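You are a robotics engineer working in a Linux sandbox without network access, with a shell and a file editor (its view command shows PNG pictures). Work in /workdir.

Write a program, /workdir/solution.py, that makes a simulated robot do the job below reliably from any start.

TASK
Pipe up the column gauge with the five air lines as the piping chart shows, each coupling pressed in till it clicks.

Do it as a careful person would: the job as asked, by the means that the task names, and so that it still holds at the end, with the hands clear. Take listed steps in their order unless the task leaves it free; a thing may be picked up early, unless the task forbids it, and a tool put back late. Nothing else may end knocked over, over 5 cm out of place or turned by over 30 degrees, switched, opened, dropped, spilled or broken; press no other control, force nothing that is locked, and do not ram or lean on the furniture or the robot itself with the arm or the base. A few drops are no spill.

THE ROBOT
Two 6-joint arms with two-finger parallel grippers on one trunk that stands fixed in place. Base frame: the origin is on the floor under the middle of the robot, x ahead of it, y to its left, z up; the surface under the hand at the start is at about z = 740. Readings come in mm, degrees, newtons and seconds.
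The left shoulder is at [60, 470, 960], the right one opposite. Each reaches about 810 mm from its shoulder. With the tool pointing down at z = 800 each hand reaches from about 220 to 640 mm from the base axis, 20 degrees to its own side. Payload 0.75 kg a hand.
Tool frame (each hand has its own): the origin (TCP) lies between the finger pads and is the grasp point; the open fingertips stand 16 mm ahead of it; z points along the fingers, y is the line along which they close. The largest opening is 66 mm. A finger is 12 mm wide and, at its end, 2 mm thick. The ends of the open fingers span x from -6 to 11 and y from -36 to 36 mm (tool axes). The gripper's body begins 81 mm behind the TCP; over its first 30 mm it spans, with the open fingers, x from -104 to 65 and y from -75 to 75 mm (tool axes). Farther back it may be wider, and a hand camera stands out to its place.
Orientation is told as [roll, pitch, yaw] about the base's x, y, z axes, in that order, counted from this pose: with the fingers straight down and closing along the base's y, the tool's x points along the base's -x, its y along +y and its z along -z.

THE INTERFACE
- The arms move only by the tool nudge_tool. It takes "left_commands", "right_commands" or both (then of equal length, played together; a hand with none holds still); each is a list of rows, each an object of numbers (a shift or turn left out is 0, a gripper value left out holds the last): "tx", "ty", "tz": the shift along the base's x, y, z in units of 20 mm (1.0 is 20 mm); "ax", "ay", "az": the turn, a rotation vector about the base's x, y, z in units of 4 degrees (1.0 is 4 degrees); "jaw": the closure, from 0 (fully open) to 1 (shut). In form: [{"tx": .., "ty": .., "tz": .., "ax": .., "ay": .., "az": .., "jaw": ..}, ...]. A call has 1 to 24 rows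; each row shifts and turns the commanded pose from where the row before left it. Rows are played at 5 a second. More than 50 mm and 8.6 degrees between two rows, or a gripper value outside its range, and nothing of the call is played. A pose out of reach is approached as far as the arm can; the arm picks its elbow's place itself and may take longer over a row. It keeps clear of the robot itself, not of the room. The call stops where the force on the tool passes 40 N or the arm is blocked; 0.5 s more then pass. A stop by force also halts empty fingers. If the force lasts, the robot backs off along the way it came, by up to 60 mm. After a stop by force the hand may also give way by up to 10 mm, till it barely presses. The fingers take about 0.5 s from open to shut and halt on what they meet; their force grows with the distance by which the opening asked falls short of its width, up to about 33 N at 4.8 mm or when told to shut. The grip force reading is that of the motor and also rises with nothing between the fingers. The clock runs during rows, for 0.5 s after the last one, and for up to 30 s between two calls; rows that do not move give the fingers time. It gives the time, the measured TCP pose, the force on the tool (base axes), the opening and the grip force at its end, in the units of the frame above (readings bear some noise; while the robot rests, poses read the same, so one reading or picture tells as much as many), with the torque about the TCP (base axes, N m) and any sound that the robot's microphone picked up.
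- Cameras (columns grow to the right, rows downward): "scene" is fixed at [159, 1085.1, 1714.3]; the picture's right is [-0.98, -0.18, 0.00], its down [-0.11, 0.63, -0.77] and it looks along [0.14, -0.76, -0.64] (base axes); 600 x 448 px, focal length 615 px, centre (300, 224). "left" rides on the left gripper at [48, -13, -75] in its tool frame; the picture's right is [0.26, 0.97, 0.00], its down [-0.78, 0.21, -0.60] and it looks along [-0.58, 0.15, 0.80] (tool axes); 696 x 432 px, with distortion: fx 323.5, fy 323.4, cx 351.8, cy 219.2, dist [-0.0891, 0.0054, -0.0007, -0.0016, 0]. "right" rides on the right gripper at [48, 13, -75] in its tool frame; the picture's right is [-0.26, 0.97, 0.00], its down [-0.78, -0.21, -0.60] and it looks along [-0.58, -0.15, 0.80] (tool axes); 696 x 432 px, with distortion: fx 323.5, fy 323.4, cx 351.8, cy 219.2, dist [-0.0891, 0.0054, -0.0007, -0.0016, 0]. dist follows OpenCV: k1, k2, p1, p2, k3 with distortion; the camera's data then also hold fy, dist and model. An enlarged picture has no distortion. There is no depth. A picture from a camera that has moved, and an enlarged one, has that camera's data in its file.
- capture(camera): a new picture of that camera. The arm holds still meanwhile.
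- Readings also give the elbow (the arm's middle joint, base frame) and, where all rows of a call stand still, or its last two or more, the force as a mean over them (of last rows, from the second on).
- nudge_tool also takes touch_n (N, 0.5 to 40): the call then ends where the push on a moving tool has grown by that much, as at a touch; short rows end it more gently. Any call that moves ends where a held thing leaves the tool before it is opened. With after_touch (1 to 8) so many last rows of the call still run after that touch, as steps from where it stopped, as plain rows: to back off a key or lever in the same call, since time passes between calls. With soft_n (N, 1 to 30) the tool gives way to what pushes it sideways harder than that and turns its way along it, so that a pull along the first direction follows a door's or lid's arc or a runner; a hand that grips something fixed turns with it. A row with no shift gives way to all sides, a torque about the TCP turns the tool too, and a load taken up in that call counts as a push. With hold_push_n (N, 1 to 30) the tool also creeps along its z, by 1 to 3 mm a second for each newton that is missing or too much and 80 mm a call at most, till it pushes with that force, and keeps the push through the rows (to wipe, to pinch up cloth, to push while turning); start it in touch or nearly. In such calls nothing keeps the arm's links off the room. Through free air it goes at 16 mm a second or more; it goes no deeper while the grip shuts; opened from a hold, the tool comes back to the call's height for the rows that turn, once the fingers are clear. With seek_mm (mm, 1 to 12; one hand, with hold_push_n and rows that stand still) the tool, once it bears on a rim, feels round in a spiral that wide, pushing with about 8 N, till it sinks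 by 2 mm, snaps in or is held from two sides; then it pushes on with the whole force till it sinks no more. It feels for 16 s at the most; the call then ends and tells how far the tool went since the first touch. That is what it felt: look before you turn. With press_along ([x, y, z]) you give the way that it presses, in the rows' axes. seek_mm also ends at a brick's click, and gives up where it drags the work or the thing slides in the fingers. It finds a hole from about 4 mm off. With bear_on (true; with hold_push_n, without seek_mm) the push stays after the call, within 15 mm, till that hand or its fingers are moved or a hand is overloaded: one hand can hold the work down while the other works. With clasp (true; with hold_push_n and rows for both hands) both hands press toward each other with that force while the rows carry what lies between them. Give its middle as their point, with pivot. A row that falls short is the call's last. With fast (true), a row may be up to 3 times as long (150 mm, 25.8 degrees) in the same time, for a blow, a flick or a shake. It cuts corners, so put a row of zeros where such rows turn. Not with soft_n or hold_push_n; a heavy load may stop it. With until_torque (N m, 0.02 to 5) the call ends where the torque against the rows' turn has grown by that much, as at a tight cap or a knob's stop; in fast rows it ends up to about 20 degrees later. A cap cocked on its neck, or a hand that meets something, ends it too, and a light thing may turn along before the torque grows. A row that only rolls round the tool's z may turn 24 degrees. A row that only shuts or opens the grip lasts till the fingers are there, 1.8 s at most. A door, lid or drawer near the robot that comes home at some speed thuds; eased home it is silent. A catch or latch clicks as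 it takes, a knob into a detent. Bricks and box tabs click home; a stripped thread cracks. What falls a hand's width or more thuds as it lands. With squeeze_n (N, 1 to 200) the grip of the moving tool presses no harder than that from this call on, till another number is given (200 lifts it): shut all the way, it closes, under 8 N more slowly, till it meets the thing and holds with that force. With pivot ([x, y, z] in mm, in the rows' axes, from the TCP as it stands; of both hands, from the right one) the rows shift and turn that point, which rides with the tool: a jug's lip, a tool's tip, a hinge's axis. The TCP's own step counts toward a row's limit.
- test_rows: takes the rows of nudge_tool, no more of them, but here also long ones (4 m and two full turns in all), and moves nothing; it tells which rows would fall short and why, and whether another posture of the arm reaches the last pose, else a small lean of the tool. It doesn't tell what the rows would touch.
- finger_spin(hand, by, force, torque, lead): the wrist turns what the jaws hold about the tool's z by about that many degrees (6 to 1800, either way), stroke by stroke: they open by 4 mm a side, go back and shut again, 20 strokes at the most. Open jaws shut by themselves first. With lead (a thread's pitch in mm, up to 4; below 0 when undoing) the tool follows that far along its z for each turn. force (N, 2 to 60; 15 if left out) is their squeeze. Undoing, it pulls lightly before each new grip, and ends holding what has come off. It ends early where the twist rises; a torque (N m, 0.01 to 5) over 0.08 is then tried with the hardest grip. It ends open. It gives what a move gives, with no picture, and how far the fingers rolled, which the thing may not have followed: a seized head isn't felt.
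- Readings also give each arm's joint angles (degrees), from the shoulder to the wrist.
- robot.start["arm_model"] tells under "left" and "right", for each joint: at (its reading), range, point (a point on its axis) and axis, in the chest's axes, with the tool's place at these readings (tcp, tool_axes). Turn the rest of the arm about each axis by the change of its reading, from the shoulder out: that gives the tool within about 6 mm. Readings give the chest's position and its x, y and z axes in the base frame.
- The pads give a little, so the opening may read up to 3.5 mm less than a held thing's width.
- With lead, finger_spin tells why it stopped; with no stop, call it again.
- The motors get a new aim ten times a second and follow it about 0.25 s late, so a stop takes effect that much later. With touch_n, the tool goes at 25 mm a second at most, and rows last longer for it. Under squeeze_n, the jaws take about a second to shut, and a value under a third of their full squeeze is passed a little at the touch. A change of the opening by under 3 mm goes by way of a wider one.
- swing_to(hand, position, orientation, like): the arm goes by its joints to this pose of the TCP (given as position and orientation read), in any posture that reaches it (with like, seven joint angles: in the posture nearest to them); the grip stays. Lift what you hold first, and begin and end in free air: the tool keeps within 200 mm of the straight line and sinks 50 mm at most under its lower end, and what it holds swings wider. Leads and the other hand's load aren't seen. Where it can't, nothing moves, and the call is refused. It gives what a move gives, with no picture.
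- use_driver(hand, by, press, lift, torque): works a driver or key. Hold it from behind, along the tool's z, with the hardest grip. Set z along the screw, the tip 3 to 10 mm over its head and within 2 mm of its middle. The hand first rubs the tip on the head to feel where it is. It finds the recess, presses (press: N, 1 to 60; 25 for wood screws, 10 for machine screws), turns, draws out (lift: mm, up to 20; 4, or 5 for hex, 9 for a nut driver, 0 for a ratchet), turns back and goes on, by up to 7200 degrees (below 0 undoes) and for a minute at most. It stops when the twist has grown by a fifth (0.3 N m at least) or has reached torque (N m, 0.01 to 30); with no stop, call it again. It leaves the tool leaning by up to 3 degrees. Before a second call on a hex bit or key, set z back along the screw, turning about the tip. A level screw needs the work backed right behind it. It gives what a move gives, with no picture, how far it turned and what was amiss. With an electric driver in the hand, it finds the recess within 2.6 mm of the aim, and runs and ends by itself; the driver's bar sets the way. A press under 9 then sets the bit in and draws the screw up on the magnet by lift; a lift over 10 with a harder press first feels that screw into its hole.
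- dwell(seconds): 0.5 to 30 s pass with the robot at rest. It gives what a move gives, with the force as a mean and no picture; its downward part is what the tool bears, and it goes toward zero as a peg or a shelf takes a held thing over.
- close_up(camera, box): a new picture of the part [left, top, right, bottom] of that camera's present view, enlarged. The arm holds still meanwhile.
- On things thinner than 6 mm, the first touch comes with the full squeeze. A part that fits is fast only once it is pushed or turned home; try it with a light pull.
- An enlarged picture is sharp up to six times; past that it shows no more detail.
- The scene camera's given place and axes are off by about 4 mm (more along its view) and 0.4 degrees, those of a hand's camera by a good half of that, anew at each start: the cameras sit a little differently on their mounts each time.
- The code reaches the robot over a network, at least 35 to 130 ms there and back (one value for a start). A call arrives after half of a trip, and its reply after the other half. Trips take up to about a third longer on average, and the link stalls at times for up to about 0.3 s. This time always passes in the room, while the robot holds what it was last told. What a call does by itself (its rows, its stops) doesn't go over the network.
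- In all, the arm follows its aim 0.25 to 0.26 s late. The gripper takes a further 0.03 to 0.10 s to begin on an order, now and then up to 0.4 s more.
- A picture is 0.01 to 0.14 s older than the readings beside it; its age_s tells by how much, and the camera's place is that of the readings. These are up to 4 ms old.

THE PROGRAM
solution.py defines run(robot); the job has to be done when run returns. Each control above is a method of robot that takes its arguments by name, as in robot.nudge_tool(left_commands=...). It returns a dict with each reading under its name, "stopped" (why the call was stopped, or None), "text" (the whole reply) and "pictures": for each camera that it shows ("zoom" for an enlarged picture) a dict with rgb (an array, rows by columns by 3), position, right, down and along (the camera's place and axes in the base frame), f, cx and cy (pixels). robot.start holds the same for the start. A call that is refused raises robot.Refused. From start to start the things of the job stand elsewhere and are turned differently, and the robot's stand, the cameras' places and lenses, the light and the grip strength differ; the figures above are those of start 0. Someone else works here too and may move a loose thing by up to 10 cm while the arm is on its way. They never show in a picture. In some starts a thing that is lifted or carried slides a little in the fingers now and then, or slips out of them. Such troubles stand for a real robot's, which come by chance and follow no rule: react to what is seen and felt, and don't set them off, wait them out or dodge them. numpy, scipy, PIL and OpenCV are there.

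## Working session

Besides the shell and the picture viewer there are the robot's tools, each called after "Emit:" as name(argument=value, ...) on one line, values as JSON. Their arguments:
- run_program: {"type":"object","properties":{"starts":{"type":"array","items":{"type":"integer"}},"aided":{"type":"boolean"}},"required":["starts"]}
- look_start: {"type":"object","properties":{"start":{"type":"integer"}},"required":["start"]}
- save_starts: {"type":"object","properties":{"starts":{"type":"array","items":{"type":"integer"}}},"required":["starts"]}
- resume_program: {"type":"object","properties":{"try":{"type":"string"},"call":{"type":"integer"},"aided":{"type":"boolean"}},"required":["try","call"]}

Start 0 reads:
clock: 0.0
left_position: [310.0, 170.3, 1095.8]
left_orientation: [0.7, 0.5, -0.1]
left_contact_force: [-0.1, -0.3, -1.1]
left_ft_torque: [0.02, -0.02, 0.01]
left_grip_width: 66.0
left_grasp_force: 0.1
left_joint angles: [50.2, 7.2, 0.0, 74.1, 0.0, 99.6, 50.0]
left_elbow: [123.9, 394.5, 1248.7]
right_position: [326.9, -132.0, 1056.1]
right_orientation: [-0.8, 0.6, 0.2]
right_contact_force: [0.1, 0.4, 0.5]
right_ft_torque: [0.0, -0.01, 0.0]
right_grip_width: 66.1
right_grasp_force: 0.0
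right_joint angles: [51.7, 15.0, 0.0, 71.0, 0.1, 95.1, 51.4]
right_elbow: [145.7, -365.6, 1235.3]
chest position: [-0.1, -0.0, 960.1]
chest axes: [[1.0, 0.0, 0.0], [0.0, 1.0, 0.0], [0.0, 0.0, 1.0]]
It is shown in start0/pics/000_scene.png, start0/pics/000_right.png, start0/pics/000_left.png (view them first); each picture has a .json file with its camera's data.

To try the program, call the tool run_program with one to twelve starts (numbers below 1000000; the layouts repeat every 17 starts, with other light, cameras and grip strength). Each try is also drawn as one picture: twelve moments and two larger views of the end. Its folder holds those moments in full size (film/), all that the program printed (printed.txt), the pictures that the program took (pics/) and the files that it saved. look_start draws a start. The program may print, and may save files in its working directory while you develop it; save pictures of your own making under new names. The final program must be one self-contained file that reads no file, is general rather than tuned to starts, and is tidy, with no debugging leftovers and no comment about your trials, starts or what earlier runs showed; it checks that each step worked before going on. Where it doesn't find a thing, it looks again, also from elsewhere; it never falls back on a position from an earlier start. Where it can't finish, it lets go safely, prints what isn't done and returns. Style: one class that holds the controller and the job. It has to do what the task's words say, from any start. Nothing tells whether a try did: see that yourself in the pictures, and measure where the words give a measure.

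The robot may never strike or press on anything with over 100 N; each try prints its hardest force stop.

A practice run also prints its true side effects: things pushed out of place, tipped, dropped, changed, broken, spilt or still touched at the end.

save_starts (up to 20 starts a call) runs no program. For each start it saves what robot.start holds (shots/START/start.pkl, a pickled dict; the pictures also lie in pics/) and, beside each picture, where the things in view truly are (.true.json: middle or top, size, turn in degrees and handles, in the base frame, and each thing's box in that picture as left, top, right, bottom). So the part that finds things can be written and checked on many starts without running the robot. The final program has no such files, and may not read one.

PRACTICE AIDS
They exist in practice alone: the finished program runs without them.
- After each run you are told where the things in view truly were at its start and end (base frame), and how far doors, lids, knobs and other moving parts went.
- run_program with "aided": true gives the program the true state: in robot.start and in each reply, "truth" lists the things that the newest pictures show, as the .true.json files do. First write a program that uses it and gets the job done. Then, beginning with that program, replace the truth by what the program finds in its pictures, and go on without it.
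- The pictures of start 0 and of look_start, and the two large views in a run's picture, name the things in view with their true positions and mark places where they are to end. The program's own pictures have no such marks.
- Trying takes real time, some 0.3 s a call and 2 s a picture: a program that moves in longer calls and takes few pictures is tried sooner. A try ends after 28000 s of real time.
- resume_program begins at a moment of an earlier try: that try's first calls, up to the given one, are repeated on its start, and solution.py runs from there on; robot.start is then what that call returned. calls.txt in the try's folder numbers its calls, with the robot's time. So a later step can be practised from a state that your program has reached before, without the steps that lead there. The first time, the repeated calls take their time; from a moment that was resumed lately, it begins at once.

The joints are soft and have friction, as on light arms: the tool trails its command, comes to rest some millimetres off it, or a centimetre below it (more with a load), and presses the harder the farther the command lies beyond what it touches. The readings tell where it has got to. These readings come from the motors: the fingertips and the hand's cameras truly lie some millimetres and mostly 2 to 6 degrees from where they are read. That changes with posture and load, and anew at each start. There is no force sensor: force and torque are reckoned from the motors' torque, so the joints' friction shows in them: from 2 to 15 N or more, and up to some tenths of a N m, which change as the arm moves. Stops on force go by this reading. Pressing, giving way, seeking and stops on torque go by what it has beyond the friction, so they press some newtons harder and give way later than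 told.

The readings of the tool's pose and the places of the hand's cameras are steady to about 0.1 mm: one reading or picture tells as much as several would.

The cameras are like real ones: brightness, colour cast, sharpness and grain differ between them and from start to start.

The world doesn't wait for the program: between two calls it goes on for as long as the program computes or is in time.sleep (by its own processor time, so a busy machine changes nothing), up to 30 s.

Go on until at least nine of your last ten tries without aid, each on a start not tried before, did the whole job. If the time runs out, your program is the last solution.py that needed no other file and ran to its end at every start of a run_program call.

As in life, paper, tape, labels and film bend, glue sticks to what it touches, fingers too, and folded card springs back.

```bash
cd /workdir; ls -laR . | head -50; cat start0/pics/*.json; nproc; python3 -c "import cv2, scipy, numpy; print(cv2.__version__, scipy.__version__, numpy.__version__)"
```

```text
.:
total 16
drwxr-xr-x  4 agent agent 4096 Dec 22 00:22 .
drwxr-xr-x 22 root  root  4096 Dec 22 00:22 ..
drwxr-xr-x  2 agent agent 4096 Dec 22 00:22 pics
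drwxr-xr-x  3 agent agent 4096 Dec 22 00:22 start0

./pics:
total 8
drwxr-xr-x 2 agent agent 4096 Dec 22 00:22 .
drwxr-xr-x 4 agent agent 4096 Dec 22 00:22 ..

./start0:
total 12
drwxr-xr-x 3 agent agent 4096 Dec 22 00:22 .
drwxr-xr-x 4 agent agent 4096 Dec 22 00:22 ..
drwxr-xr-x 2 agent agent 4096 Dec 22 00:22 pics

./start0/pics:
total 1144
drwxr-xr-x 2 agent agent   4096 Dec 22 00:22 .
drwxr-xr-x 3 agent agent   4096 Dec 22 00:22 ..
-rw-r--r-- 1 agent agent    275 Jan  1  1970 000_left.json
-rw-r--r-- 1 agent agent 384684 Jan  1  1970 000_left.png
-rw-r--r-- 1 agent agent    279 Jan  1  1970 000_right.json
-rw-r--r-- 1 agent agent 381223 Jan  1  1970 000_right.png
-rw-r--r-- 1 agent agent    198 Jan  1  1970 000_scene.json
-rw-r--r-- 1 agent agent 380036 Jan  1  1970 000_scene.png
{"position": [262.1, 157.0, 1171.7], "right": [-0.2551, 0.9668, 0.0141], "down": [0.782, 0.1977, 0.5911], "along": [0.5687, 0.1619, -0.8064], "f": 323.5, "cx": 351.8, "cy": 219.2, "fy": 323.4, "dist": [-0.0891, 0.0054, -0.0007, -0.0016, 0], "model": "radial", "age_s": 0.037}{"position": [280.1, -117.5, 1132.2], "right": [0.2508, 0.9679, -0.0159], "down": [0.7836, -0.1934, 0.5905], "along": [0.5684, -0.1605, -0.8069], "f": 323.5, "cx": 351.8, "cy": 219.2, "fy": 323.4, "dist": [-0.0891, 0.0054, -0.0007, -0.0016, 0], "model": "radial", "age_s": 0.024}{"position": [159.0, 1085.1, 1714.3], "right": [-0.9844, -0.1759, 0.0], "down": [-0.1119, 0.6262, -0.7716], "along": [0.1357, -0.7596, -0.6361], "f": 615.4, "cx": 300.0, "cy": 224.0, "age_s": 0.075}2
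4.12.0 1.16.1 2.3.5
```

View /workdir/start0/pics/000_scene.png

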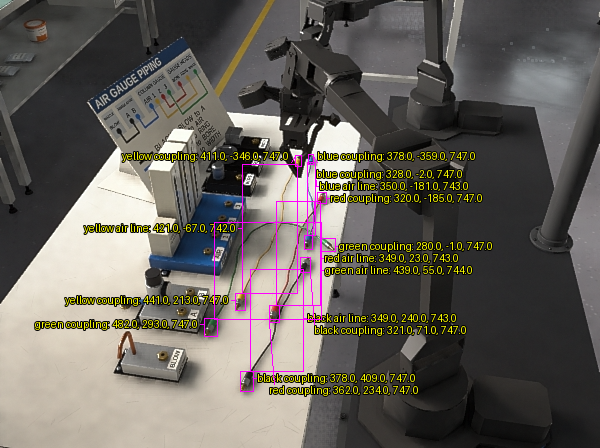

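View /workdir/start0/pics/000_right.png

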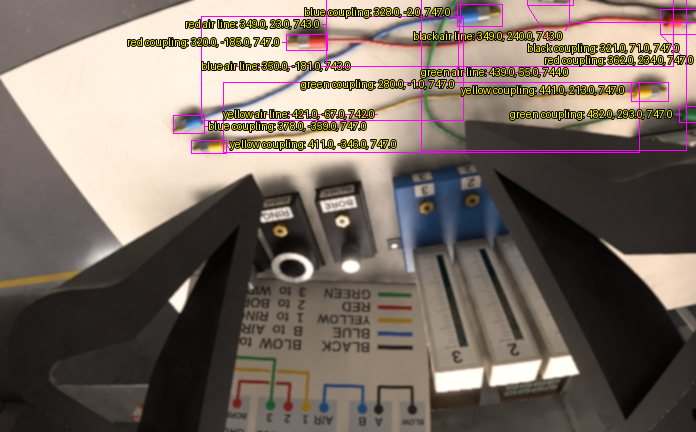

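View /workdir/start0/pics/000_left.png

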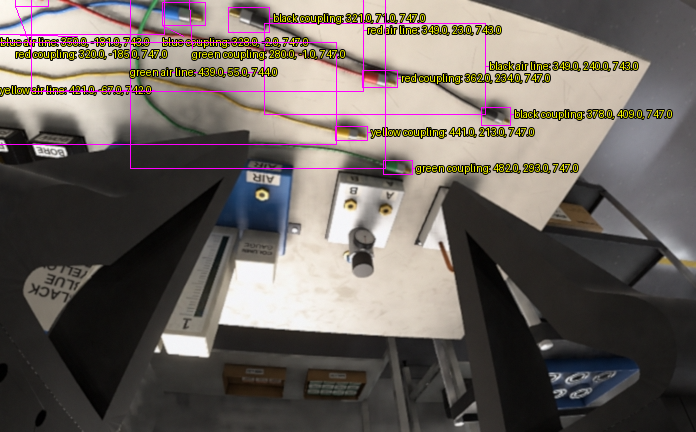

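Emit:
save_starts(starts=[0,1,2,3,4,5,6,7,8,9,10,11,12,13,14,15,16])

```text
shots/0: start.pkl, pics/000_scene.true.json, pics/000_right.true.json, pics/000_left.true.json
shots/1: start.pkl, pics/000_scene.true.json, pics/000_right.true.json, pics/000_left.true.json
shots/2: start.pkl, pics/000_scene.true.json, pics/000_right.true.json, pics/000_left.true.json
shots/3: start.pkl, pics/000_scene.true.json, pics/000_right.true.json, pics/000_left.true.json
shots/4: start.pkl, pics/000_scene.true.json, pics/000_right.true.json, pics/000_left.true.json
shots/5: start.pkl, pics/000_scene.true.json, pics/000_right.true.json, pics/000_left.true.json
shots/6: start.pkl, pics/000_scene.true.json, pics/000_right.true.json, pics/000_left.true.json
shots/7: start.pkl, pics/000_scene.true.json, pics/000_right.true.json, pics/000_left.true.json
shots/8: start.pkl, pics/000_scene.true.json, pics/000_right.true.json, pics/000_left.true.json
shots/9: start.pkl, pics/000_scene.true.json, pics/000_right.true.json, pics/000_left.true.json
shots/10: start.pkl, pics/000_scene.true.json, pics/000_right.true.json, pics/000_left.true.json
shots/11: start.pkl, pics/000_scene.true.json, pics/000_right.true.json, pics/000_left.true.json
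shots/12: start.pkl, pics/000_scene.true.json, pics/000_right.true.json, pics/000_left.true.json
shots/13: start.pkl, pics/000_scene.true.json, pics/000_right.true.json, pics/000_left.true.json
shots/14: start.pkl, pics/000_scene.true.json, pics/000_right.true.json, pics/000_left.true.json
shots/15: start.pkl, pics/000_scene.true.json, pics/000_right.true.json, pics/000_left.true.json
shots/16: start.pkl, pics/000_scene.true.json, pics/000_right.true.json, pics/000_left.true.json
```

```bash
cd /workdir; ls shots/0 shots/0/pics; cat shots/0/pics/000_scene.true.json; python3 -c "
import pickle
s=pickle.load(open('shots/0/start.pkl','rb'))
for k,v in s.items():
    if k=='pictures':
        for c,p in v.items(): print(c,{a:(b if a!='rgb' else b.shape) for a,b in p.items()})
    else: print(k,repr(v))
"; pip list 2>/dev/null
```

```text
shots/0:
pics
start.pkl

shots/0/pics:
000_left.json
000_left.png
000_left.true.json
000_right.json
000_right.png
000_right.true.json
000_scene.json
000_scene.png
000_scene.true.json
{"time_s": 0.0, "things": [{"name": "black air line", "centre": [349.0, 240.0, 743.0], "corners": [[324.0, 91.0, 747.0], [324.0, 91.0, 747.0], [375.0, 389.0, 747.0], [375.0, 389.0, 747.0]], "top_z": 747.0, "box": [250, 269, 303, 371]}, {"name": "black coupling", "centre": [378.0, 409.0, 747.0], "size": [14.0, 14.0, 43.0], "yaw": -12.0, "tilt": 90, "foot_top_z": [740.0, 754.0], "box": [240, 371, 253, 391]}, {"name": "black coupling", "centre": [321.0, 71.0, 747.0], "size": [14.0, 14.0, 43.0], "yaw": -12.0, "tilt": 90, "foot_top_z": [740.0, 754.0], "box": [300, 257, 310, 272]}, {"name": "blue air line", "centre": [350.0, -181.0, 743.0], "corners": [[328.0, -23.0, 747.0], [375.0, -339.0, 747.0], [375.0, -339.0, 747.0], [328.0, -23.0, 747.0]], "top_z": 747.0, "box":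 [307, 162, 315, 235]}, {"name": "blue coupling", "centre": [328.0, -2.0, 747.0], "size": [14.0, 14.0, 43.0], "yaw": 10.0, "tilt": 90, "foot_top_z": [740.0, 754.0], "box": [304, 235, 312, 249]}, {"name": "blue coupling", "centre": [378.0, -359.0, 747.0], "size": [14.0, 14.0, 43.0], "yaw": 2.0, "tilt": 90, "foot_top_z": [740.0, 754.0], "box": [308, 154, 313, 164]}, {"name": "yellow air line", "centre": [421.0, -67.0, 742.0], "corners": [[413.0, -326.0, 747.0], [413.0, -326.0, 747.0], [441.0, 192.0, 747.0], [441.0, 192.0, 747.0]], "top_z": 747.0, "box": [242, 164, 297, 293]}, {"name": "yellow coupling", "centre": [441.0, 213.0, 747.0], "size": [14.0, 14.0, 43.0], "yaw": -6.0, "tilt": 90, "foot_top_z": [740.0, 754.0], "box": [235, 293, 245, 310]}, {"name": "yellow coupling", "centre": [411.0, -346.0, 747.0], "size": [14.0, 14.0, 43.0], "yaw": -10.0, "tilt": 90, "foot_top_z": [740.0, 754.0], "box": [295, 155, 301, 166]}, {"name": "red air line", "centre": [349.0, 23.0, 743.0], "corners": [[323.0, -165.0, 748.0], [323.0, -165.0, 748.0], [361.0, 214.0, 747.0], [361.0, 214.0, 747.0]], "top_z": 748.0, "box": [276, 201, 320, 305]}, {"name": "red coupling", "centre": [362.0, 234.0, 747.0], "size": [14.0, 14.0, 43.0], "yaw": -7.0, "tilt": 90, "foot_top_z": [740.0, 754.0], "box": [269, 305, 279, 322]}, {"name": "red coupling", "centre": [320.0, -185.0, 747.0], "size": [14.0, 14.0, 43.0], "yaw": -99.0, "tilt": 88, "foot_top_z": [739.0, 755.0], "box": [317, 192, 326, 203]}, {"name": "green air line", "centre": [439.0, 55.0, 744.0], "corners": [[296.0, -14.0, 749.0], [421.0, -65.0, 745.0], [479.0, 273.0, 747.0], [479.0, 273.0, 747.0]], "top_z": 749.0, "box": [214, 222, 321, 319]}, {"name": "green coupling", "centre": [482.0, 293.0, 747.0], "size": [14.0, 14.0, 43.0], "yaw": -9.0, "tilt":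 90, "foot_top_z": [740.0, 754.0], "box": [204, 318, 217, 336]}, {"name": "green coupling", "centre": [280.0, -1.0, 747.0], "size": [14.0, 14.0, 43.0], "yaw": 141.0, "tilt": 85, "foot_top_z": [739.0, 756.0], "box": [320, 238, 335, 251]}]}stopped None
text 'clock: 0.0\nleft_position: [310.0, 170.3, 1095.8]\nleft_orientation: [0.7, 0.5, -0.1]\nleft_contact_force: [-0.1, -0.3, -1.1]\nleft_ft_torque: [0.02, -0.02, 0.01]\nleft_grip_width: 66.0\nleft_grasp_force: 0.1\nleft_joint angles: [50.2, 7.2, 0.0, 74.1, 0.0, 99.6, 50.0]\nleft_elbow: [123.9, 394.5, 1248.7]\nright_position: [326.9, -132.0, 1056.1]\nright_orientation: [-0.8, 0.6, 0.2]\nright_contact_force: [0.1, 0.4, 0.5]\nright_ft_torque: [0.0, -0.01, 0.0]\nright_grip_width: 66.1\nright_grasp_force: 0.0\nright_joint angles: [51.7, 15.0, 0.0, 71.0, 0.1, 95.1, 51.4]\nright_elbow: [145.7, -365.6, 1235.3]\nchest position: [-0.1, -0.0, 960.1]\nchest axes: [[1.0, 0.0, 0.0], [0.0, 1.0, 0.0], [0.0, 0.0, 1.0]]'
clock 0.0
left_position [310.0, 170.3, 1095.8]
left_orientation [0.7, 0.5, -0.1]
left_contact_force [-0.1, -0.3, -1.1]
left_ft_torque [0.02, -0.02, 0.01]
left_grip_width 66.0
left_grasp_force 0.1
left_joint angles [50.2, 7.2, 0.0, 74.1, 0.0, 99.6, 50.0]
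left_elbow [123.9, 394.5, 1248.7]
right_position [326.9, -132.0, 1056.1]
right_orientation [-0.8, 0.6, 0.2]
right_contact_force [0.1, 0.4, 0.5]
right_ft_torque [0.0, -0.01, 0.0]
right_grip_width 66.1
right_grasp_force 0.0
right_joint angles [51.7, 15.0, 0.0, 71.0, 0.1, 95.1, 51.4]
right_elbow [145.7, -365.6, 1235.3]
chest position [-0.1, -0.0, 960.1]
chest axes [[1.0, 0.0, 0.0], [0.0, 1.0, 0.0], [0.0, 0.0, 1.0]]
scene {'position': array([ 159. , 1085.1, 1714.3]), 'right': array([-0.9844, -0.1759,  0.    ]), 'down': array([-0.1119,  0.6262, -0.7716]), 'along': array([ 0.1357, -0.7596, -0.6361]), 'f': 615.4, 'cx': 300.0, 'cy': 224.0, 'age_s': 0.075, 'rgb': (448, 600, 3)}
right {'position': array([ 280.1, -117.5, 1132.2]), 'right': array([ 0.2508,  0.9679, -0.0159]), 'down': array([ 0.7836, -0.1934,  0.5905]), 'along': array([ 0.5684, -0.1605, -0.8069]), 'f': 323.5, 'cx': 351.8, 'cy': 219.2, 'fy': 323.4, 'dist': array([-0.0891,  0.0054, -0.0007, -0.0016,  0.    ]), 'model': 'radial', 'age_s': 0.024, 'rgb': (432, 696, 3)}
left {'position': array([ 262.1,  157. , 1171.7]), 'right': array([-0.2551,  0.9668,  0.0141]), 'down': array([0.782 , 0.1977, 0.5911]), 'along': array([ 0.5687,  0.1619, -0.8064]), 'f': 323.5, 'cx': 351.8, 'cy': 219.2, 'fy': 323.4, 'dist': array([-0.0891,  0.0054, -0.0007, -0.0016,  0.    ]), 'model': 'radial', 'age_s': 0.037, 'rgb': (432, 696, 3)}
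arm_model {'left': {'at': [50.16, 7.23, 0.0, 74.05, 0.0, 99.63, 50.0], 'range': [[-175.0, 175.0], [-104.0, 70.0], [0.0, 0.0], [2.0, 178.0], [-175.0, 175.0], [-105.0, 126.0], [-175.0, 175.0]], 'point': [[60.0, 470.0, -48.0], [60.0, 470.0, 0.0], [60.0, 470.0, 0.0], [122.0, 395.7, 290.1], [248.7, 243.9, 320.4], [312.0, 168.0, 335.6], [310.9, 169.3, 230.9]], 'axis': [[0.0, 0.0, -1.0], [0.7678, 0.6407, 0.0], [0.0, 0.0, 0.0], [0.7678, 0.6407, 0.0], [-0.6333, 0.7589, -0.1516], [0.7678, 0.6407, 0.0], [0.0102, -0.0123, 0.9999]], 'slides': [False, False, False, False, False, False, False], 'tcp': [310.0, 170.4, 135.9], 'tool_axes': [[-1.0, 0.0019, 0.0094], [0.002, 0.9999, 0.0122], [-0.0094, 0.0123, -0.9999]]}, 'right': {'at': [51.67, 14.95, 0.0, 70.99, 0.05, 95.06, 51.4], 'range': [[-175.0, 175.0], [-104.0, 70.0], [0.0, 0.0], [2.0, 178.0], [-175.0, 175.0], [-105.0, 126.0], [-175.0, 175.0]], 'point': [[60.0, -470.0, -48.0], [60.0, -470.0, 0.0], [60.0, -470.0, 0.0], [143.7, -364.1, 274.5], [267.4, -207.6, 288.6], [329.3, -129.4, 295.7], [328.0, -130.8, 191.0]], 'axis': [[0.0, 0.0, 1.0], [-0.7845, 0.6202, 0.0], [0.0, 0.0, 0.0], [-0.7845, 0.6202, 0.0], [0.6186, 0.7825, 0.0707], [-0.7845, 0.6201, 0.0009], [-0.0116, -0.0132, -0.9998]], 'slides': [False, False, False, False, False, False, False], 'tcp': [327.0, -132.0, 96.0], 'tool_axes': [[-0.9999, -0.004, 0.0109], [-0.0041, 0.9999, -0.0131], [-0.0108, -0.0132, -0.9999]]}}
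```

```bash
cd /workdir; mkdir -p v; cat > mont.py <<'E'
import sys, cv2, numpy as np
def mont(files, out, cols=2, scale=1.0):
    ims=[cv2.imread(f) if isinstance(f,str) else f for f in files]
    ims=[cv2.resize(i,None,fx=scale,fy=scale,interpolation=cv2.INTER_CUBIC if scale>1 else cv2.INTER_AREA) for i in ims]
    h=max(i.shape[0] for i in ims); w=max(i.shape[1] for i in ims)
    rows=(len(ims)+cols-1)//cols
    M=np.zeros((rows*h,cols*w,3),np.uint8)
    for k,i in enumerate(ims):
        M[(k//cols)*h:(k//cols)*h+i.shape[0],(k%cols)*w:(k%cols)*w+i.shape[1]]=i
    cv2.imwrite(out,M)
if __name__=='__main__':
    mont(sys.argv[4:],sys.argv[1],int(sys.argv[2]),float(sys.argv[3]))
E
python3 mont.py v/a.png 3 1 shots/{0,1,2,3,4,5,6,7,8}/pics/000_scene.png; python3 mont.py v/b.png 3 1 shots/{9,10,11,12,13,14,15,16}/pics/000_scene.png
```

```text
(no output)
```

View /workdir/v/a.png

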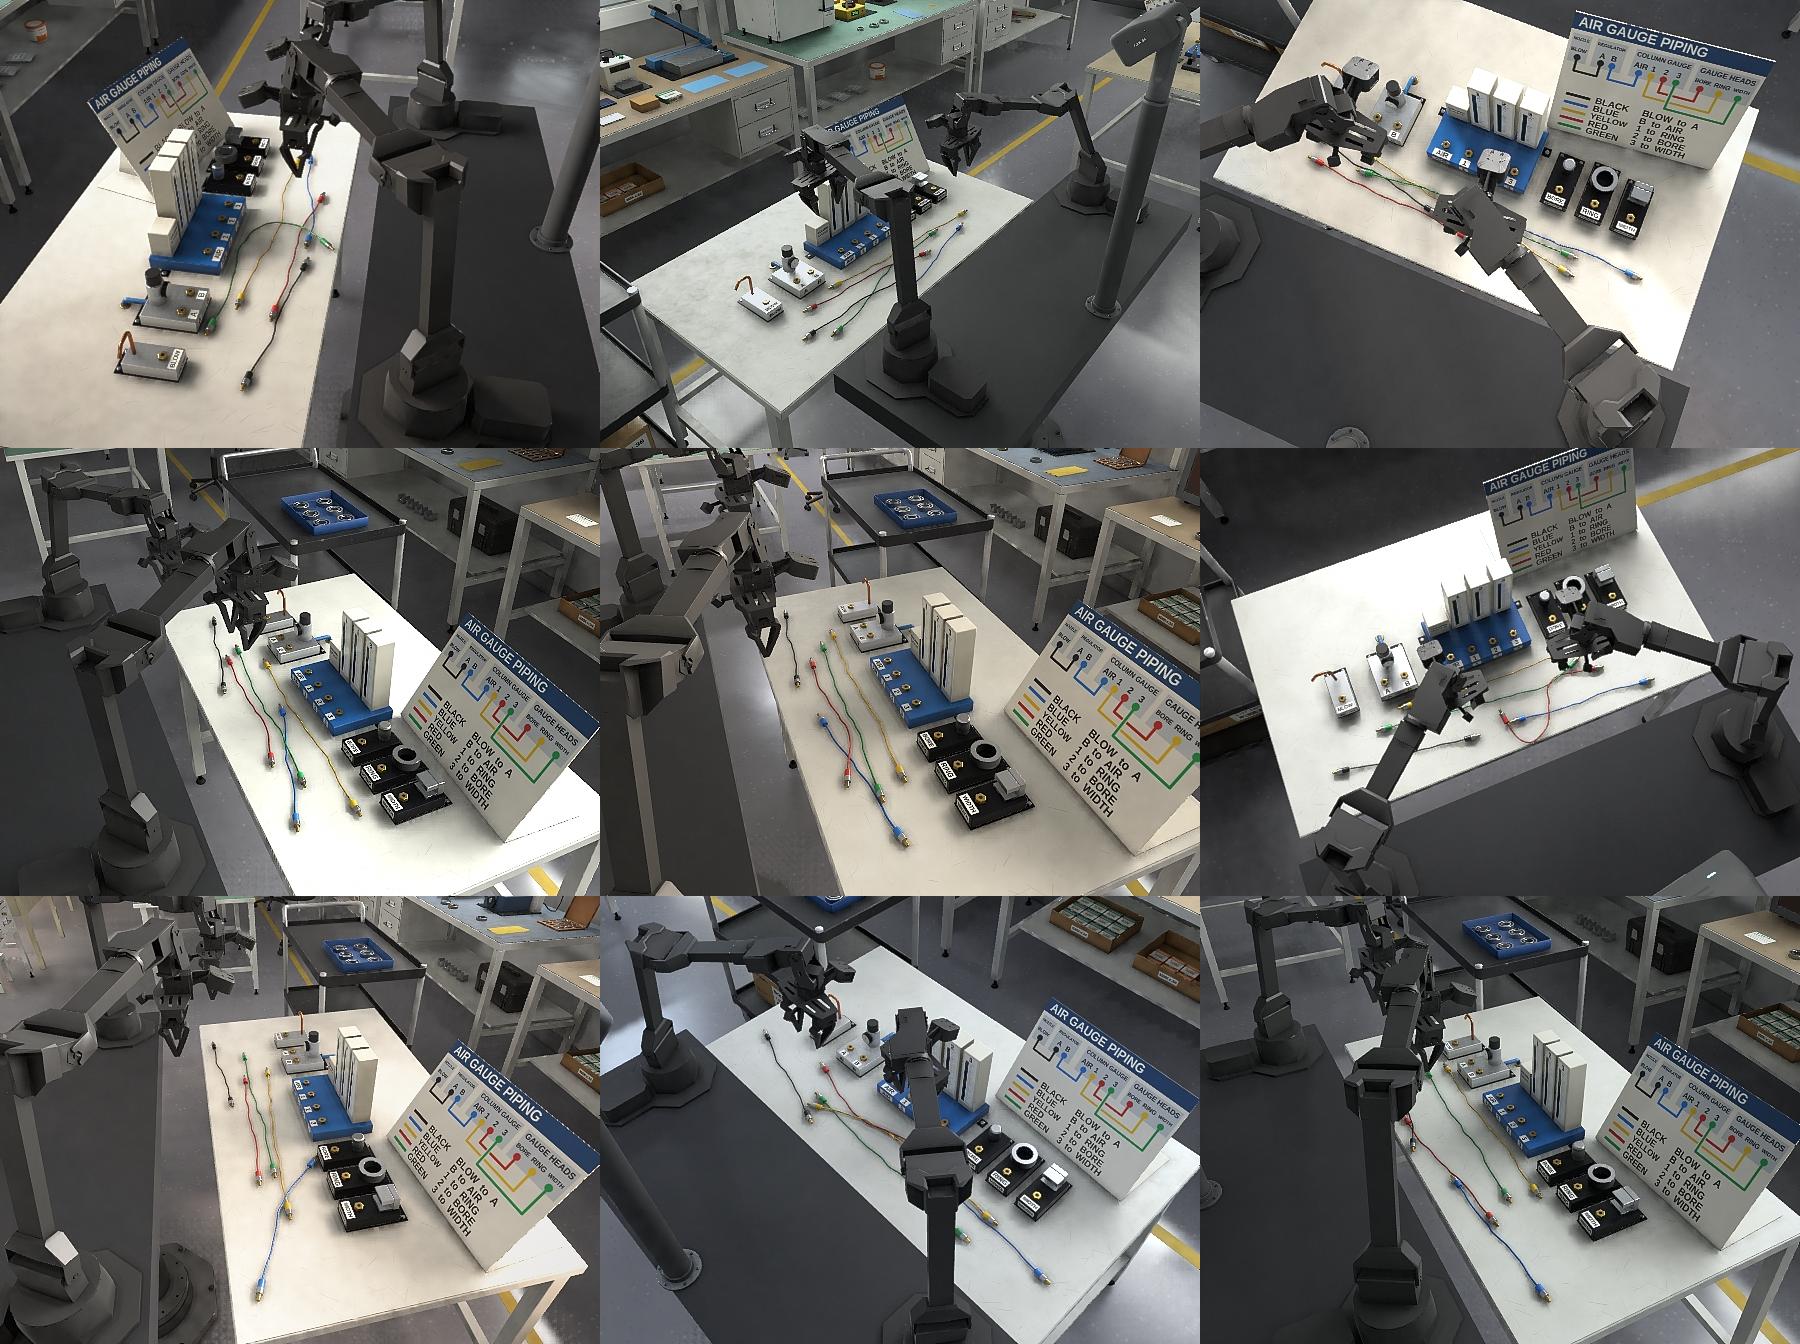

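View /workdir/v/b.png

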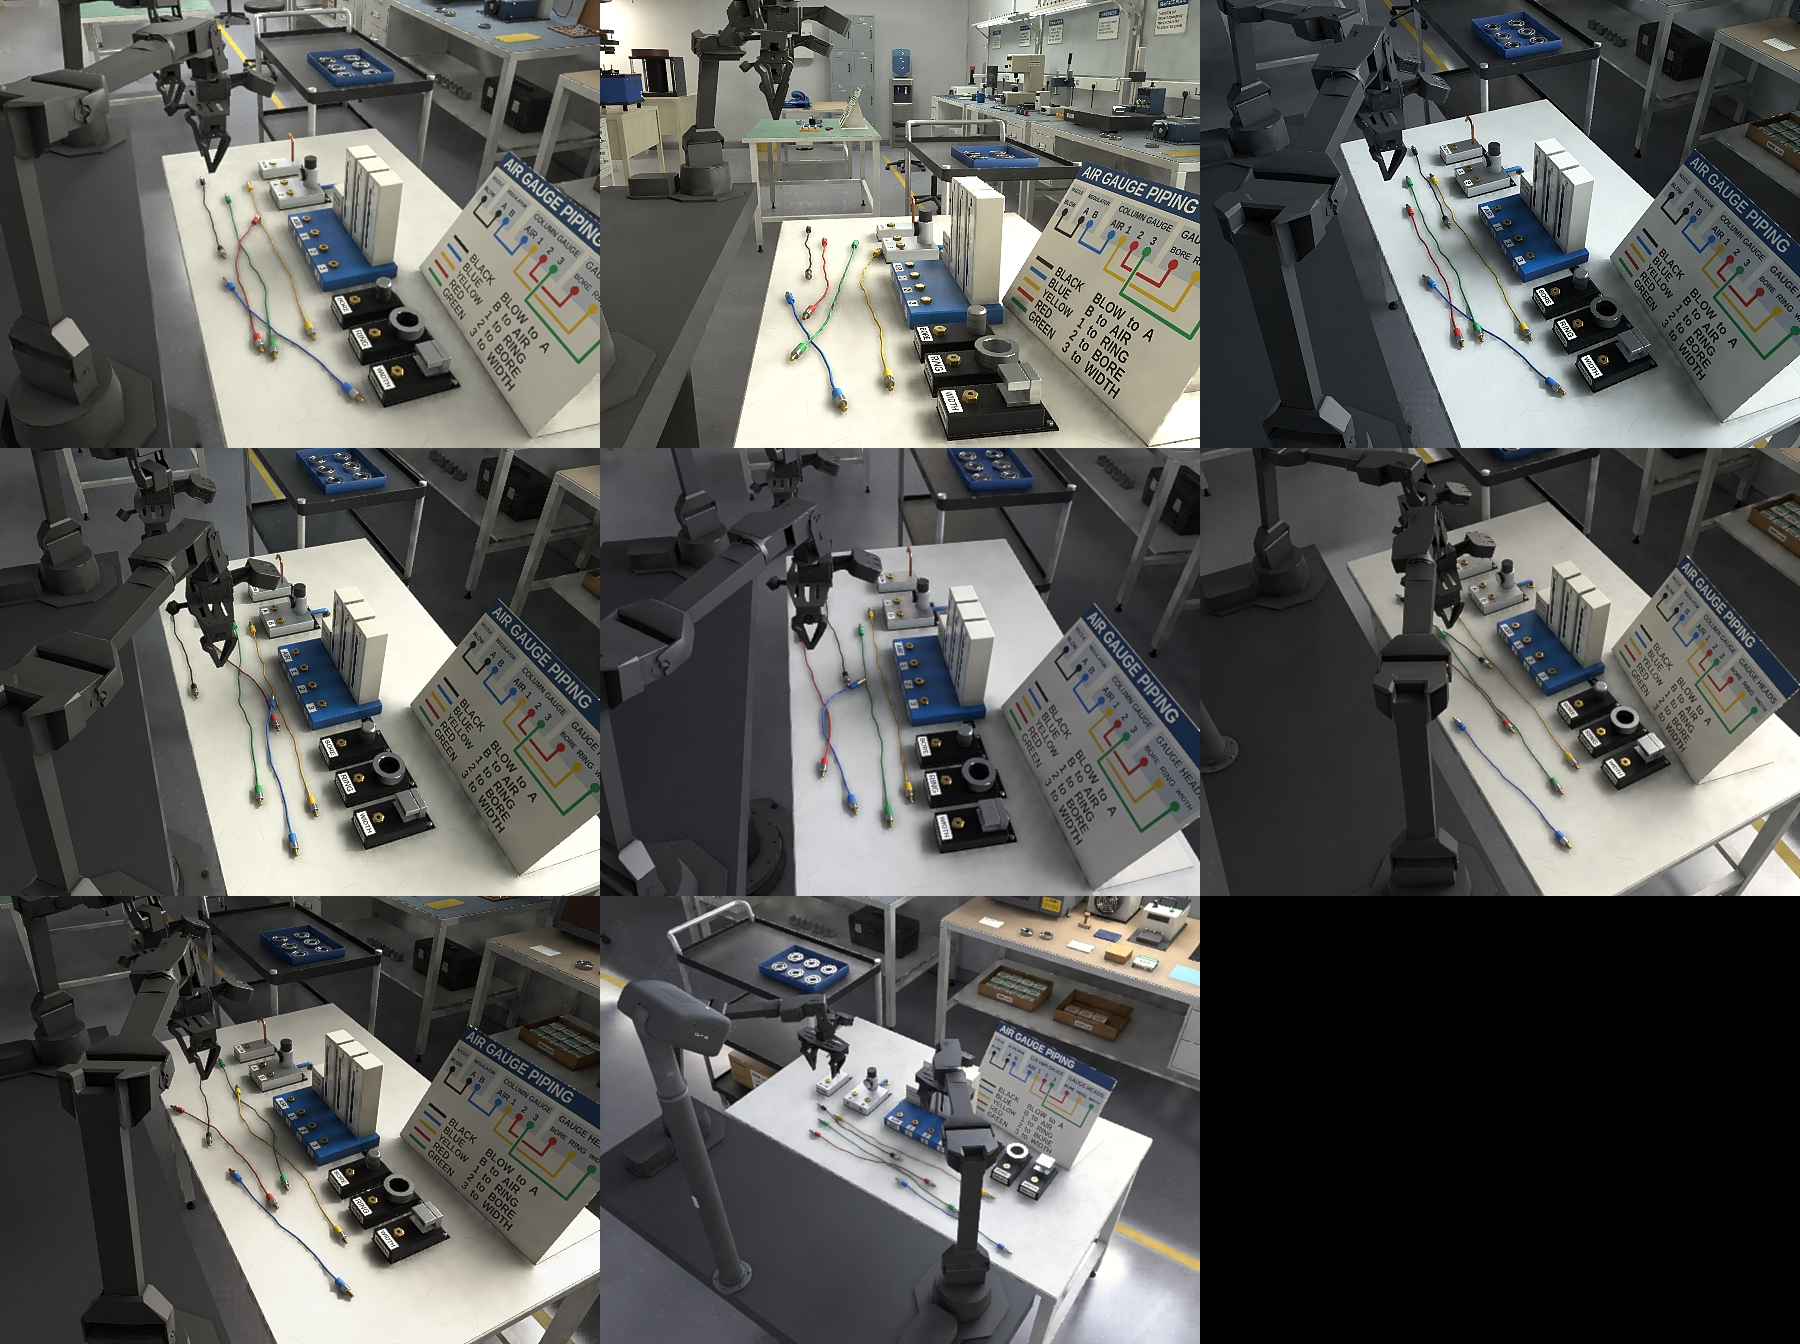

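```bash
cd /workdir; cat > tr.py <<'E'
import json,pickle,numpy as np
for s in range(17):
    S=pickle.load(open(f'shots/{s}/start.pkl','rb'))
    T={}
    for c in ('scene','left','right'):
        for t in json.load(open(f'shots/{s}/pics/000_{c}.true.json'))['things']:
            T[(t['name'],tuple(t['centre']))]=t
    print('---',s,S['left_position'],S['right_position'],S['chest position'],S['pictures']['scene']['position'],S['pictures']['scene']['f'],S['pictures']['left']['f'], S['arm_model']['left']['point'][1])
    for (n,c),t in T.items():
        if 'air line' not in n: print('   ',n,c,t.get('yaw'),t.get('tilt'))
E
python3 tr.py
```

```text
--- 0 [310.0, 170.3, 1095.8] [326.9, -132.0, 1056.1] [-0.1, -0.0, 960.1] [ 159.  1085.1 1714.3] 615.4 323.5 [60.0, 470.0, 0.0]
    black coupling (378.0, 409.0, 747.0) -12.0 90
    black coupling (321.0, 71.0, 747.0) -12.0 90
    blue coupling (328.0, -2.0, 747.0) 10.0 90
    blue coupling (378.0, -359.0, 747.0) 2.0 90
    yellow coupling (441.0, 213.0, 747.0) -6.0 90
    yellow coupling (411.0, -346.0, 747.0) -10.0 90
    red coupling (362.0, 234.0, 747.0) -7.0 90
    red coupling (320.0, -185.0, 747.0) -99.0 88
    green coupling (482.0, 293.0, 747.0) -9.0 90
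    green coupling (280.0, -1.0, 747.0) 141.0 85
--- 1 [440.4, 342.2, 1056.7] [284.4, -46.3, 1055.9] [0.0, 0.1, 960.1] [-548.  1249.9 1916.3] 615.4 323.5 [60.0, 470.0, 0.0]
    black coupling (377.0, 497.0, 747.0) -5.0 90
    black coupling (335.0, 158.0, 747.0) -27.0 90
    blue coupling (289.0, 179.0, 747.0) 9.0 90
    blue coupling (357.0, -177.0, 747.0) 9.0 90
    yellow coupling (468.0, 306.0, 747.0) -12.0 90
    yellow coupling (397.0, -252.0, 747.0) -12.0 90
    red coupling (452.0, 422.0, 747.0) -14.0 90
    red coupling (358.0, 12.0, 747.0) -61.0 90
    green coupling (331.0, 439.0, 747.0) 3.0 90
    green coupling (405.0, -95.0, 747.0) 0.0 90
--- 2 [314.0, 163.1, 1097.7] [270.5, -98.7, 1056.1] [0.1, 0.0, 960.3] [ 109.3 -200.1 1965.3] 516.8 323.5 [60.0, 470.0, 0.0]
    black coupling (394.0, 406.0, 747.0) -19.0 90
    black coupling (331.0, 69.0, 747.0) -15.0 90
    blue coupling (382.0, -70.0, 747.0) -3.0 90
    blue coupling (373.0, -433.0, 747.0) -3.0 90
    yellow coupling (399.0, 273.0, 747.0) -15.0 90
    yellow coupling (319.0, -284.0, 747.0) -14.0 90
    red coupling (338.0, 389.0, 747.0) -6.0 90
    red coupling (304.0, -32.0, 747.0) -6.0 90
    green coupling (357.0, 264.0, 747.0) -82.0 87
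    green coupling (359.0, -277.0, 747.0) -5.0 90
--- 3 [276.4, 83.9, 1056.2] [331.9, -254.6, 1116.0] [-0.1, 0.0, 959.9] [   39.2 -1190.5  1745.4] 615.4 323.5 [60.0, 470.0, 0.0]
    black coupling (453.0, 395.0, 747.0) -15.0 90
    black coupling (375.0, 62.0, 747.0) -16.0 90
    blue coupling (480.0, -79.0, 747.0) -19.0 90
    blue coupling (371.0, -425.0, 747.0) -26.0 90
    yellow coupling (517.0, 122.0, 747.0) -4.0 90
    yellow coupling (500.0, -441.0, 747.0) -4.0 90
    red coupling (428.0, 182.0, 747.0) -2.0 90
    red coupling (391.0, -237.0, 747.0) -16.0 90
    green coupling (468.0, 220.0, 747.0) -5.0 90
    green coupling (430.0, -321.0, 747.0) -8.0 90
--- 4 [298.0, 191.2, 1128.4] [278.9, -74.9, 1055.8] [-0.0, -0.1, 959.9] [ 211.6 -841.2 1542.1] 510.1 323.5 [60.0, 470.0, 0.0]
    black coupling (408.0, 532.0, 747.0) -10.0 90
    black coupling (363.0, 192.0, 747.0) -10.0 90
    blue coupling (382.0, 33.0, 747.0) 2.0 90
    blue coupling (431.0, -327.0, 747.0) -1.0 90
    yellow coupling (507.0, 372.0, 747.0) -5.0 90
    yellow coupling (488.0, -191.0, 747.0) -4.0 90
    red coupling (418.0, 256.0, 747.0) -8.0 90
    red coupling (382.0, -159.0, 747.0) -108.0 88
    green coupling (464.0, 322.0, 747.0) -4.0 90
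    green coupling (430.0, -220.0, 747.0) -3.0 90
--- 5 [319.5, 149.6, 1056.4] [326.1, -134.5, 1056.3] [0.1, 0.1, 960.0] [ -42.6  203.5 2306.6] 615.4 323.5 [60.0, 470.0, 0.0]
    black coupling (369.0, 465.0, 747.0) -7.0 90
    black coupling (325.0, 124.0, 747.0) -6.0 90
    blue coupling (323.0, -2.0, 747.0) -11.0 90
    blue coupling (292.0, -363.0, 747.0) -9.0 90
    yellow coupling (468.0, 254.0, 747.0) -6.0 90
    yellow coupling (432.0, -308.0, 747.0) -6.0 90
    red coupling (346.0, 29.0, 747.0) -84.0 90
    red coupling (376.0, -252.0, 747.0) 171.0 90
    green coupling (433.0, 328.0, 747.0) -7.0 90
    green coupling (414.0, -207.0, 747.0) -154.0 89
--- 6 [358.0, 215.9, 1056.8] [272.0, -96.8, 1090.2] [0.1, -0.0, 959.9] [ 327.4 -880.4 1508.4] 438.7 323.5 [60.0, 470.0, 0.0]
    black coupling (342.0, 484.0, 747.0) 2.0 90
    black coupling (367.0, 142.0, 747.0) 2.0 90
    blue coupling (538.0, -141.0, 747.0) -51.0 90
    blue coupling (357.0, -450.0, 747.0) -20.0 90
    yellow coupling (496.0, 280.0, 747.0) -4.0 90
    yellow coupling (447.0, -282.0, 747.0) 7.0 90
    red coupling (421.0, 252.0, 747.0) -4.0 90
    red coupling (398.0, -170.0, 747.0) -4.0 90
    green coupling (437.0, 389.0, 747.0) -3.0 90
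    green coupling (437.0, -154.0, 747.0) -3.0 90
--- 7 [264.5, 116.8, 1097.7] [329.3, -125.8, 1056.4] [-0.0, 0.0, 960.0] [-242.6 -696.1 2007.8] 615.4 323.5 [60.0, 470.0, 0.0]
    black coupling (365.0, 518.0, 747.0) -19.0 90
    black coupling (264.0, 191.0, 747.0) -20.0 90
    blue coupling (383.0, -142.0, 747.0) -3.0 90
    blue coupling (358.0, -504.0, 747.0) -5.0 90
    yellow coupling (299.0, 212.0, 747.0) 26.0 90
    yellow coupling (382.0, -334.0, 747.0) -179.0 90
    red coupling (405.0, 303.0, 747.0) -14.0 90
    red coupling (429.0, -103.0, 747.0) 20.0 90
    green coupling (328.0, 224.0, 747.0) -4.0 90
    green coupling (305.0, -319.0, 747.0) -5.0 90
--- 8 [262.5, 121.5, 1111.8] [274.4, -89.3, 1088.7] [-0.0, -0.1, 960.1] [  -48.2 -1093.1  1757.4] 615.4 323.5 [60.0, 470.0, 0.0]
    black coupling (318.0, 387.0, 747.0) -5.0 90
    black coupling (272.0, 49.0, 747.0) -109.0 87
    blue coupling (316.0, -114.0, 747.0) 2.0 90
    blue coupling (345.0, -476.0, 747.0) 2.0 90
    yellow coupling (481.0, 331.0, 747.0) -4.0 90
    yellow coupling (467.0, -232.0, 747.0) -4.0 90
    red coupling (293.0, 158.0, 747.0) 22.0 90
    red coupling (341.0, -262.0, 747.0) 8.0 90
    green coupling (422.0, 330.0, 747.0) -5.0 90
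    green coupling (401.0, -213.0, 747.0) -5.0 90
--- 9 [277.9, 77.8, 1056.3] [308.7, -171.7, 1057.0] [-0.1, -0.0, 960.1] [ 207.  -991.6 1465.7] 533.6 323.5 [60.0, 470.0, 0.0]
    black coupling (343.0, 311.0, 747.0) -5.0 90
    black coupling (334.0, -32.0, 747.0) 1.0 90
    blue coupling (326.0, -138.0, 747.0) -69.0 90
    blue coupling (466.0, -471.0, 747.0) 20.0 90
    yellow coupling (458.0, 244.0, 747.0) -4.0 90
    yellow coupling (445.0, -319.0, 747.0) -4.0 90
    red coupling (440.0, 81.0, 747.0) 2.0 91
    red coupling (347.0, -319.0, 747.0) 1.0 90
    green coupling (391.0, 199.0, 747.0) -4.0 90
    green coupling (368.0, -341.0, 747.0) -7.0 90
--- 10 [282.1, 61.1, 1091.2] [310.0, -169.7, 1122.1] [-0.0, -0.1, 960.1] [  365.7 -1060.6  1170.5] 554.9 323.5 [60.0, 470.0, 0.0]
    black coupling (328.0, 390.0, 747.0) -1.0 90
    black coupling (333.0, 47.0, 747.0) -2.0 90
    blue coupling (298.0, -64.0, 747.0) 9.0 90
    blue coupling (381.0, -417.0, 747.0) 8.0 90
    yellow coupling (493.0, 176.0, 747.0) -24.0 90
    yellow coupling (450.0, -378.0, 747.0) -2.0 90
    red coupling (369.0, 277.0, 747.0) -1.0 90
    red coupling (334.0, -141.0, 747.0) -18.0 90
    green coupling (445.0, 246.0, 747.0) -13.0 90
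    green coupling (320.0, -280.0, 747.0) 157.0 90
--- 11 [278.6, 76.9, 1055.6] [263.0, -119.8, 1095.1] [0.0, -0.0, 960.1] [ 137.3 -857.9 1586.5] 526.4 323.5 [60.0, 470.0, 0.0]
    black coupling (443.0, 425.0, 747.0) -6.0 90
    black coupling (421.0, 82.0, 747.0) -6.0 90
    blue coupling (320.0, -83.0, 747.0) -77.0 89
    blue coupling (447.0, -422.0, 747.0) 17.0 90
    yellow coupling (448.0, 270.0, 747.0) -2.0 90
    yellow coupling (452.0, -293.0, 747.0) -2.0 90
    red coupling (351.0, 169.0, 747.0) -5.0 90
    red coupling (327.0, -252.0, 747.0) -6.0 90
    green coupling (385.0, 286.0, 747.0) -4.0 90
    green coupling (366.0, -257.0, 747.0) -155.0 88
--- 12 [269.1, 105.5, 1094.2] [319.5, -149.5, 1056.3] [-0.2, -0.0, 960.0] [ 238.9 -821.6 1622.1] 535.3 323.5 [60.0, 470.0, 0.0]
    black coupling (284.0, 417.0, 747.0) -2.0 90
    black coupling (288.0, 74.0, 747.0) -2.0 90
    blue coupling (449.0, -8.0, 747.0) 166.0 86
    blue coupling (386.0, -362.0, 747.0) -6.0 90
    yellow coupling (472.0, 263.0, 747.0) -5.0 90
    yellow coupling (445.0, -299.0, 747.0) -5.0 90
    red coupling (351.0, 331.0, 747.0) 6.0 90
    red coupling (436.0, -79.0, 747.0) -178.0 90
    green coupling (430.0, 293.0, 747.0) -8.0 90
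    green coupling (354.0, -243.0, 747.0) -14.0 90
--- 13 [302.0, 184.6, 1078.2] [324.2, -138.2, 1056.2] [0.1, 0.1, 960.1] [ 351.8 -826.3 1608.9] 528.0 323.5 [60.0, 470.0, 0.0]
    black coupling (354.0, 385.0, 747.0) 3.0 90
    black coupling (382.0, 43.0, 747.0) -2.0 90
    blue coupling (407.0, 26.0, 747.0) 121.0 90
    blue coupling (363.0, -290.0, 747.0) 8.0 90
    yellow coupling (468.0, 282.0, 747.0) -2.0 90
    yellow coupling (471.0, -281.0, 747.0) -2.0 90
    red coupling (282.0, 220.0, 747.0) 9.0 90
    red coupling (315.0, -197.0, 747.0) 172.0 89
    green coupling (436.0, 217.0, 747.0) -4.0 90
    green coupling (426.0, -326.0, 747.0) -4.0 90
--- 14 [323.9, 141.5, 1056.5] [272.7, -92.9, 1089.4] [-0.0, 0.0, 959.9] [ -37.4 -890.9 1858.1] 615.2 323.5 [60.0, 470.0, 0.0]
    black coupling (332.0, 374.0, 747.0) 14.0 90
    black coupling (426.0, 44.0, 747.0) 13.0 90
    blue coupling (285.0, -94.0, 747.0) 7.0 90
    blue coupling (342.0, -453.0, 747.0) 7.0 90
    yellow coupling (441.0, 257.0, 747.0) -1.0 90
    yellow coupling (458.0, -305.0, 747.0) -1.0 90
    red coupling (336.0, 264.0, 747.0) 5.0 90
    red coupling (381.0, -157.0, 747.0) 5.0 90
    green coupling (373.0, 200.0, 747.0) -1.0 90
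    green coupling (395.0, -342.0, 747.0) 0.0 90
--- 15 [266.3, 112.9, 1113.8] [278.1, -76.0, 1055.5] [-0.0, 0.1, 960.2] [ 107.5 -841.1 1542.1] 500.4 323.5 [60.0, 470.0, 0.0]
    black coupling (393.0, 410.0, 747.0) -17.0 90
    black coupling (312.0, 77.0, 747.0) -8.0 90
    blue coupling (325.0, -61.0, 747.0) 10.0 90
    blue coupling (401.0, -416.0, 747.0) 10.0 90
    yellow coupling (446.0, 242.0, 747.0) 172.0 88
    yellow coupling (454.0, -312.0, 747.0) 0.0 90
    red coupling (275.0, 232.0, 747.0) 31.0 90
    red coupling (369.0, -174.0, 747.0) -176.0 90
    green coupling (452.0, 396.0, 747.0) -9.0 90
    green coupling (414.0, -136.0, 747.0) -16.0 90
--- 16 [321.7, 145.2, 1056.2] [360.3, -210.3, 1056.3] [0.0, 0.1, 960.2] [-639.2 -800.2 2088.1] 615.4 323.5 [60.0, 470.0, 0.0]
    black coupling (451.0, 306.0, 747.0) -12.0 90
    black coupling (408.0, -33.0, 747.0) 1.0 90
    blue coupling (335.0, -103.0, 747.0) -7.0 90
    blue coupling (302.0, -464.0, 747.0) -7.0 90
    yellow coupling (443.0, 227.0, 747.0) -5.0 90
    yellow coupling (440.0, -336.0, 747.0) -1.0 90
    red coupling (342.0, 240.0, 747.0) -3.0 90
    red coupling (380.0, -177.0, 747.0) -4.0 90
    green coupling (397.0, 253.0, 747.0) -11.0 90
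    green coupling (339.0, -287.0, 747.0) -10.0 90
```

```bash
cd /workdir; cat > solution.py <<'E'
import numpy as np, pickle, time
def run(robot):
    t=time.time()
    for box in ([150,0,600,448],[180,300,280,420],[300,330,460,445],[270,200,420,340],[20,0,260,140]):
        r=robot.close_up(camera='scene',box=box)
        print(r['text'], r['pictures']['zoom']['rgb'].shape, {k:v for k,v in r['pictures']['zoom'].items() if k!='rgb'}, time.time()-t)
    r=robot.nudge_tool(left_commands=[{'tz':-1.0}]*3,right_commands=[{'tz':-1.0}]*3)
    print(r['text'],r.keys(),r['pictures'].keys(), time.time()-t)
    r=robot.close_up(camera='left',box=[0,0,696,432])
    print(r['text'], r['pictures']['zoom']['rgb'].shape, {k:v for k,v in r['pictures']['zoom'].items() if k!='rgb'}, time.time()-t)
    r=robot.close_up(camera='left',box=[300,50,416,122])
    print(r['text'], r['pictures']['zoom']['rgb'].shape, {k:v for k,v in r['pictures']['zoom'].items() if k!='rgb'}, time.time()-t)
    r=robot.capture(camera='left')
    print(r['text'], r['pictures']['left']['rgb'].shape, {k:v for k,v in r['pictures']['left'].items() if k!='rgb'}, time.time()-t)
    r=robot.test_rows(left_commands=[{'tx':20.0},{'ay':-15}])
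    print(r['text'],r.keys(), time.time()-t)
    r=robot.dwell(seconds=0.5)
    print(r['text'],r.keys(), time.time()-t)
    print([m for m in dir(robot) if not m.startswith('_')])
E
```

```text
(no output)
```

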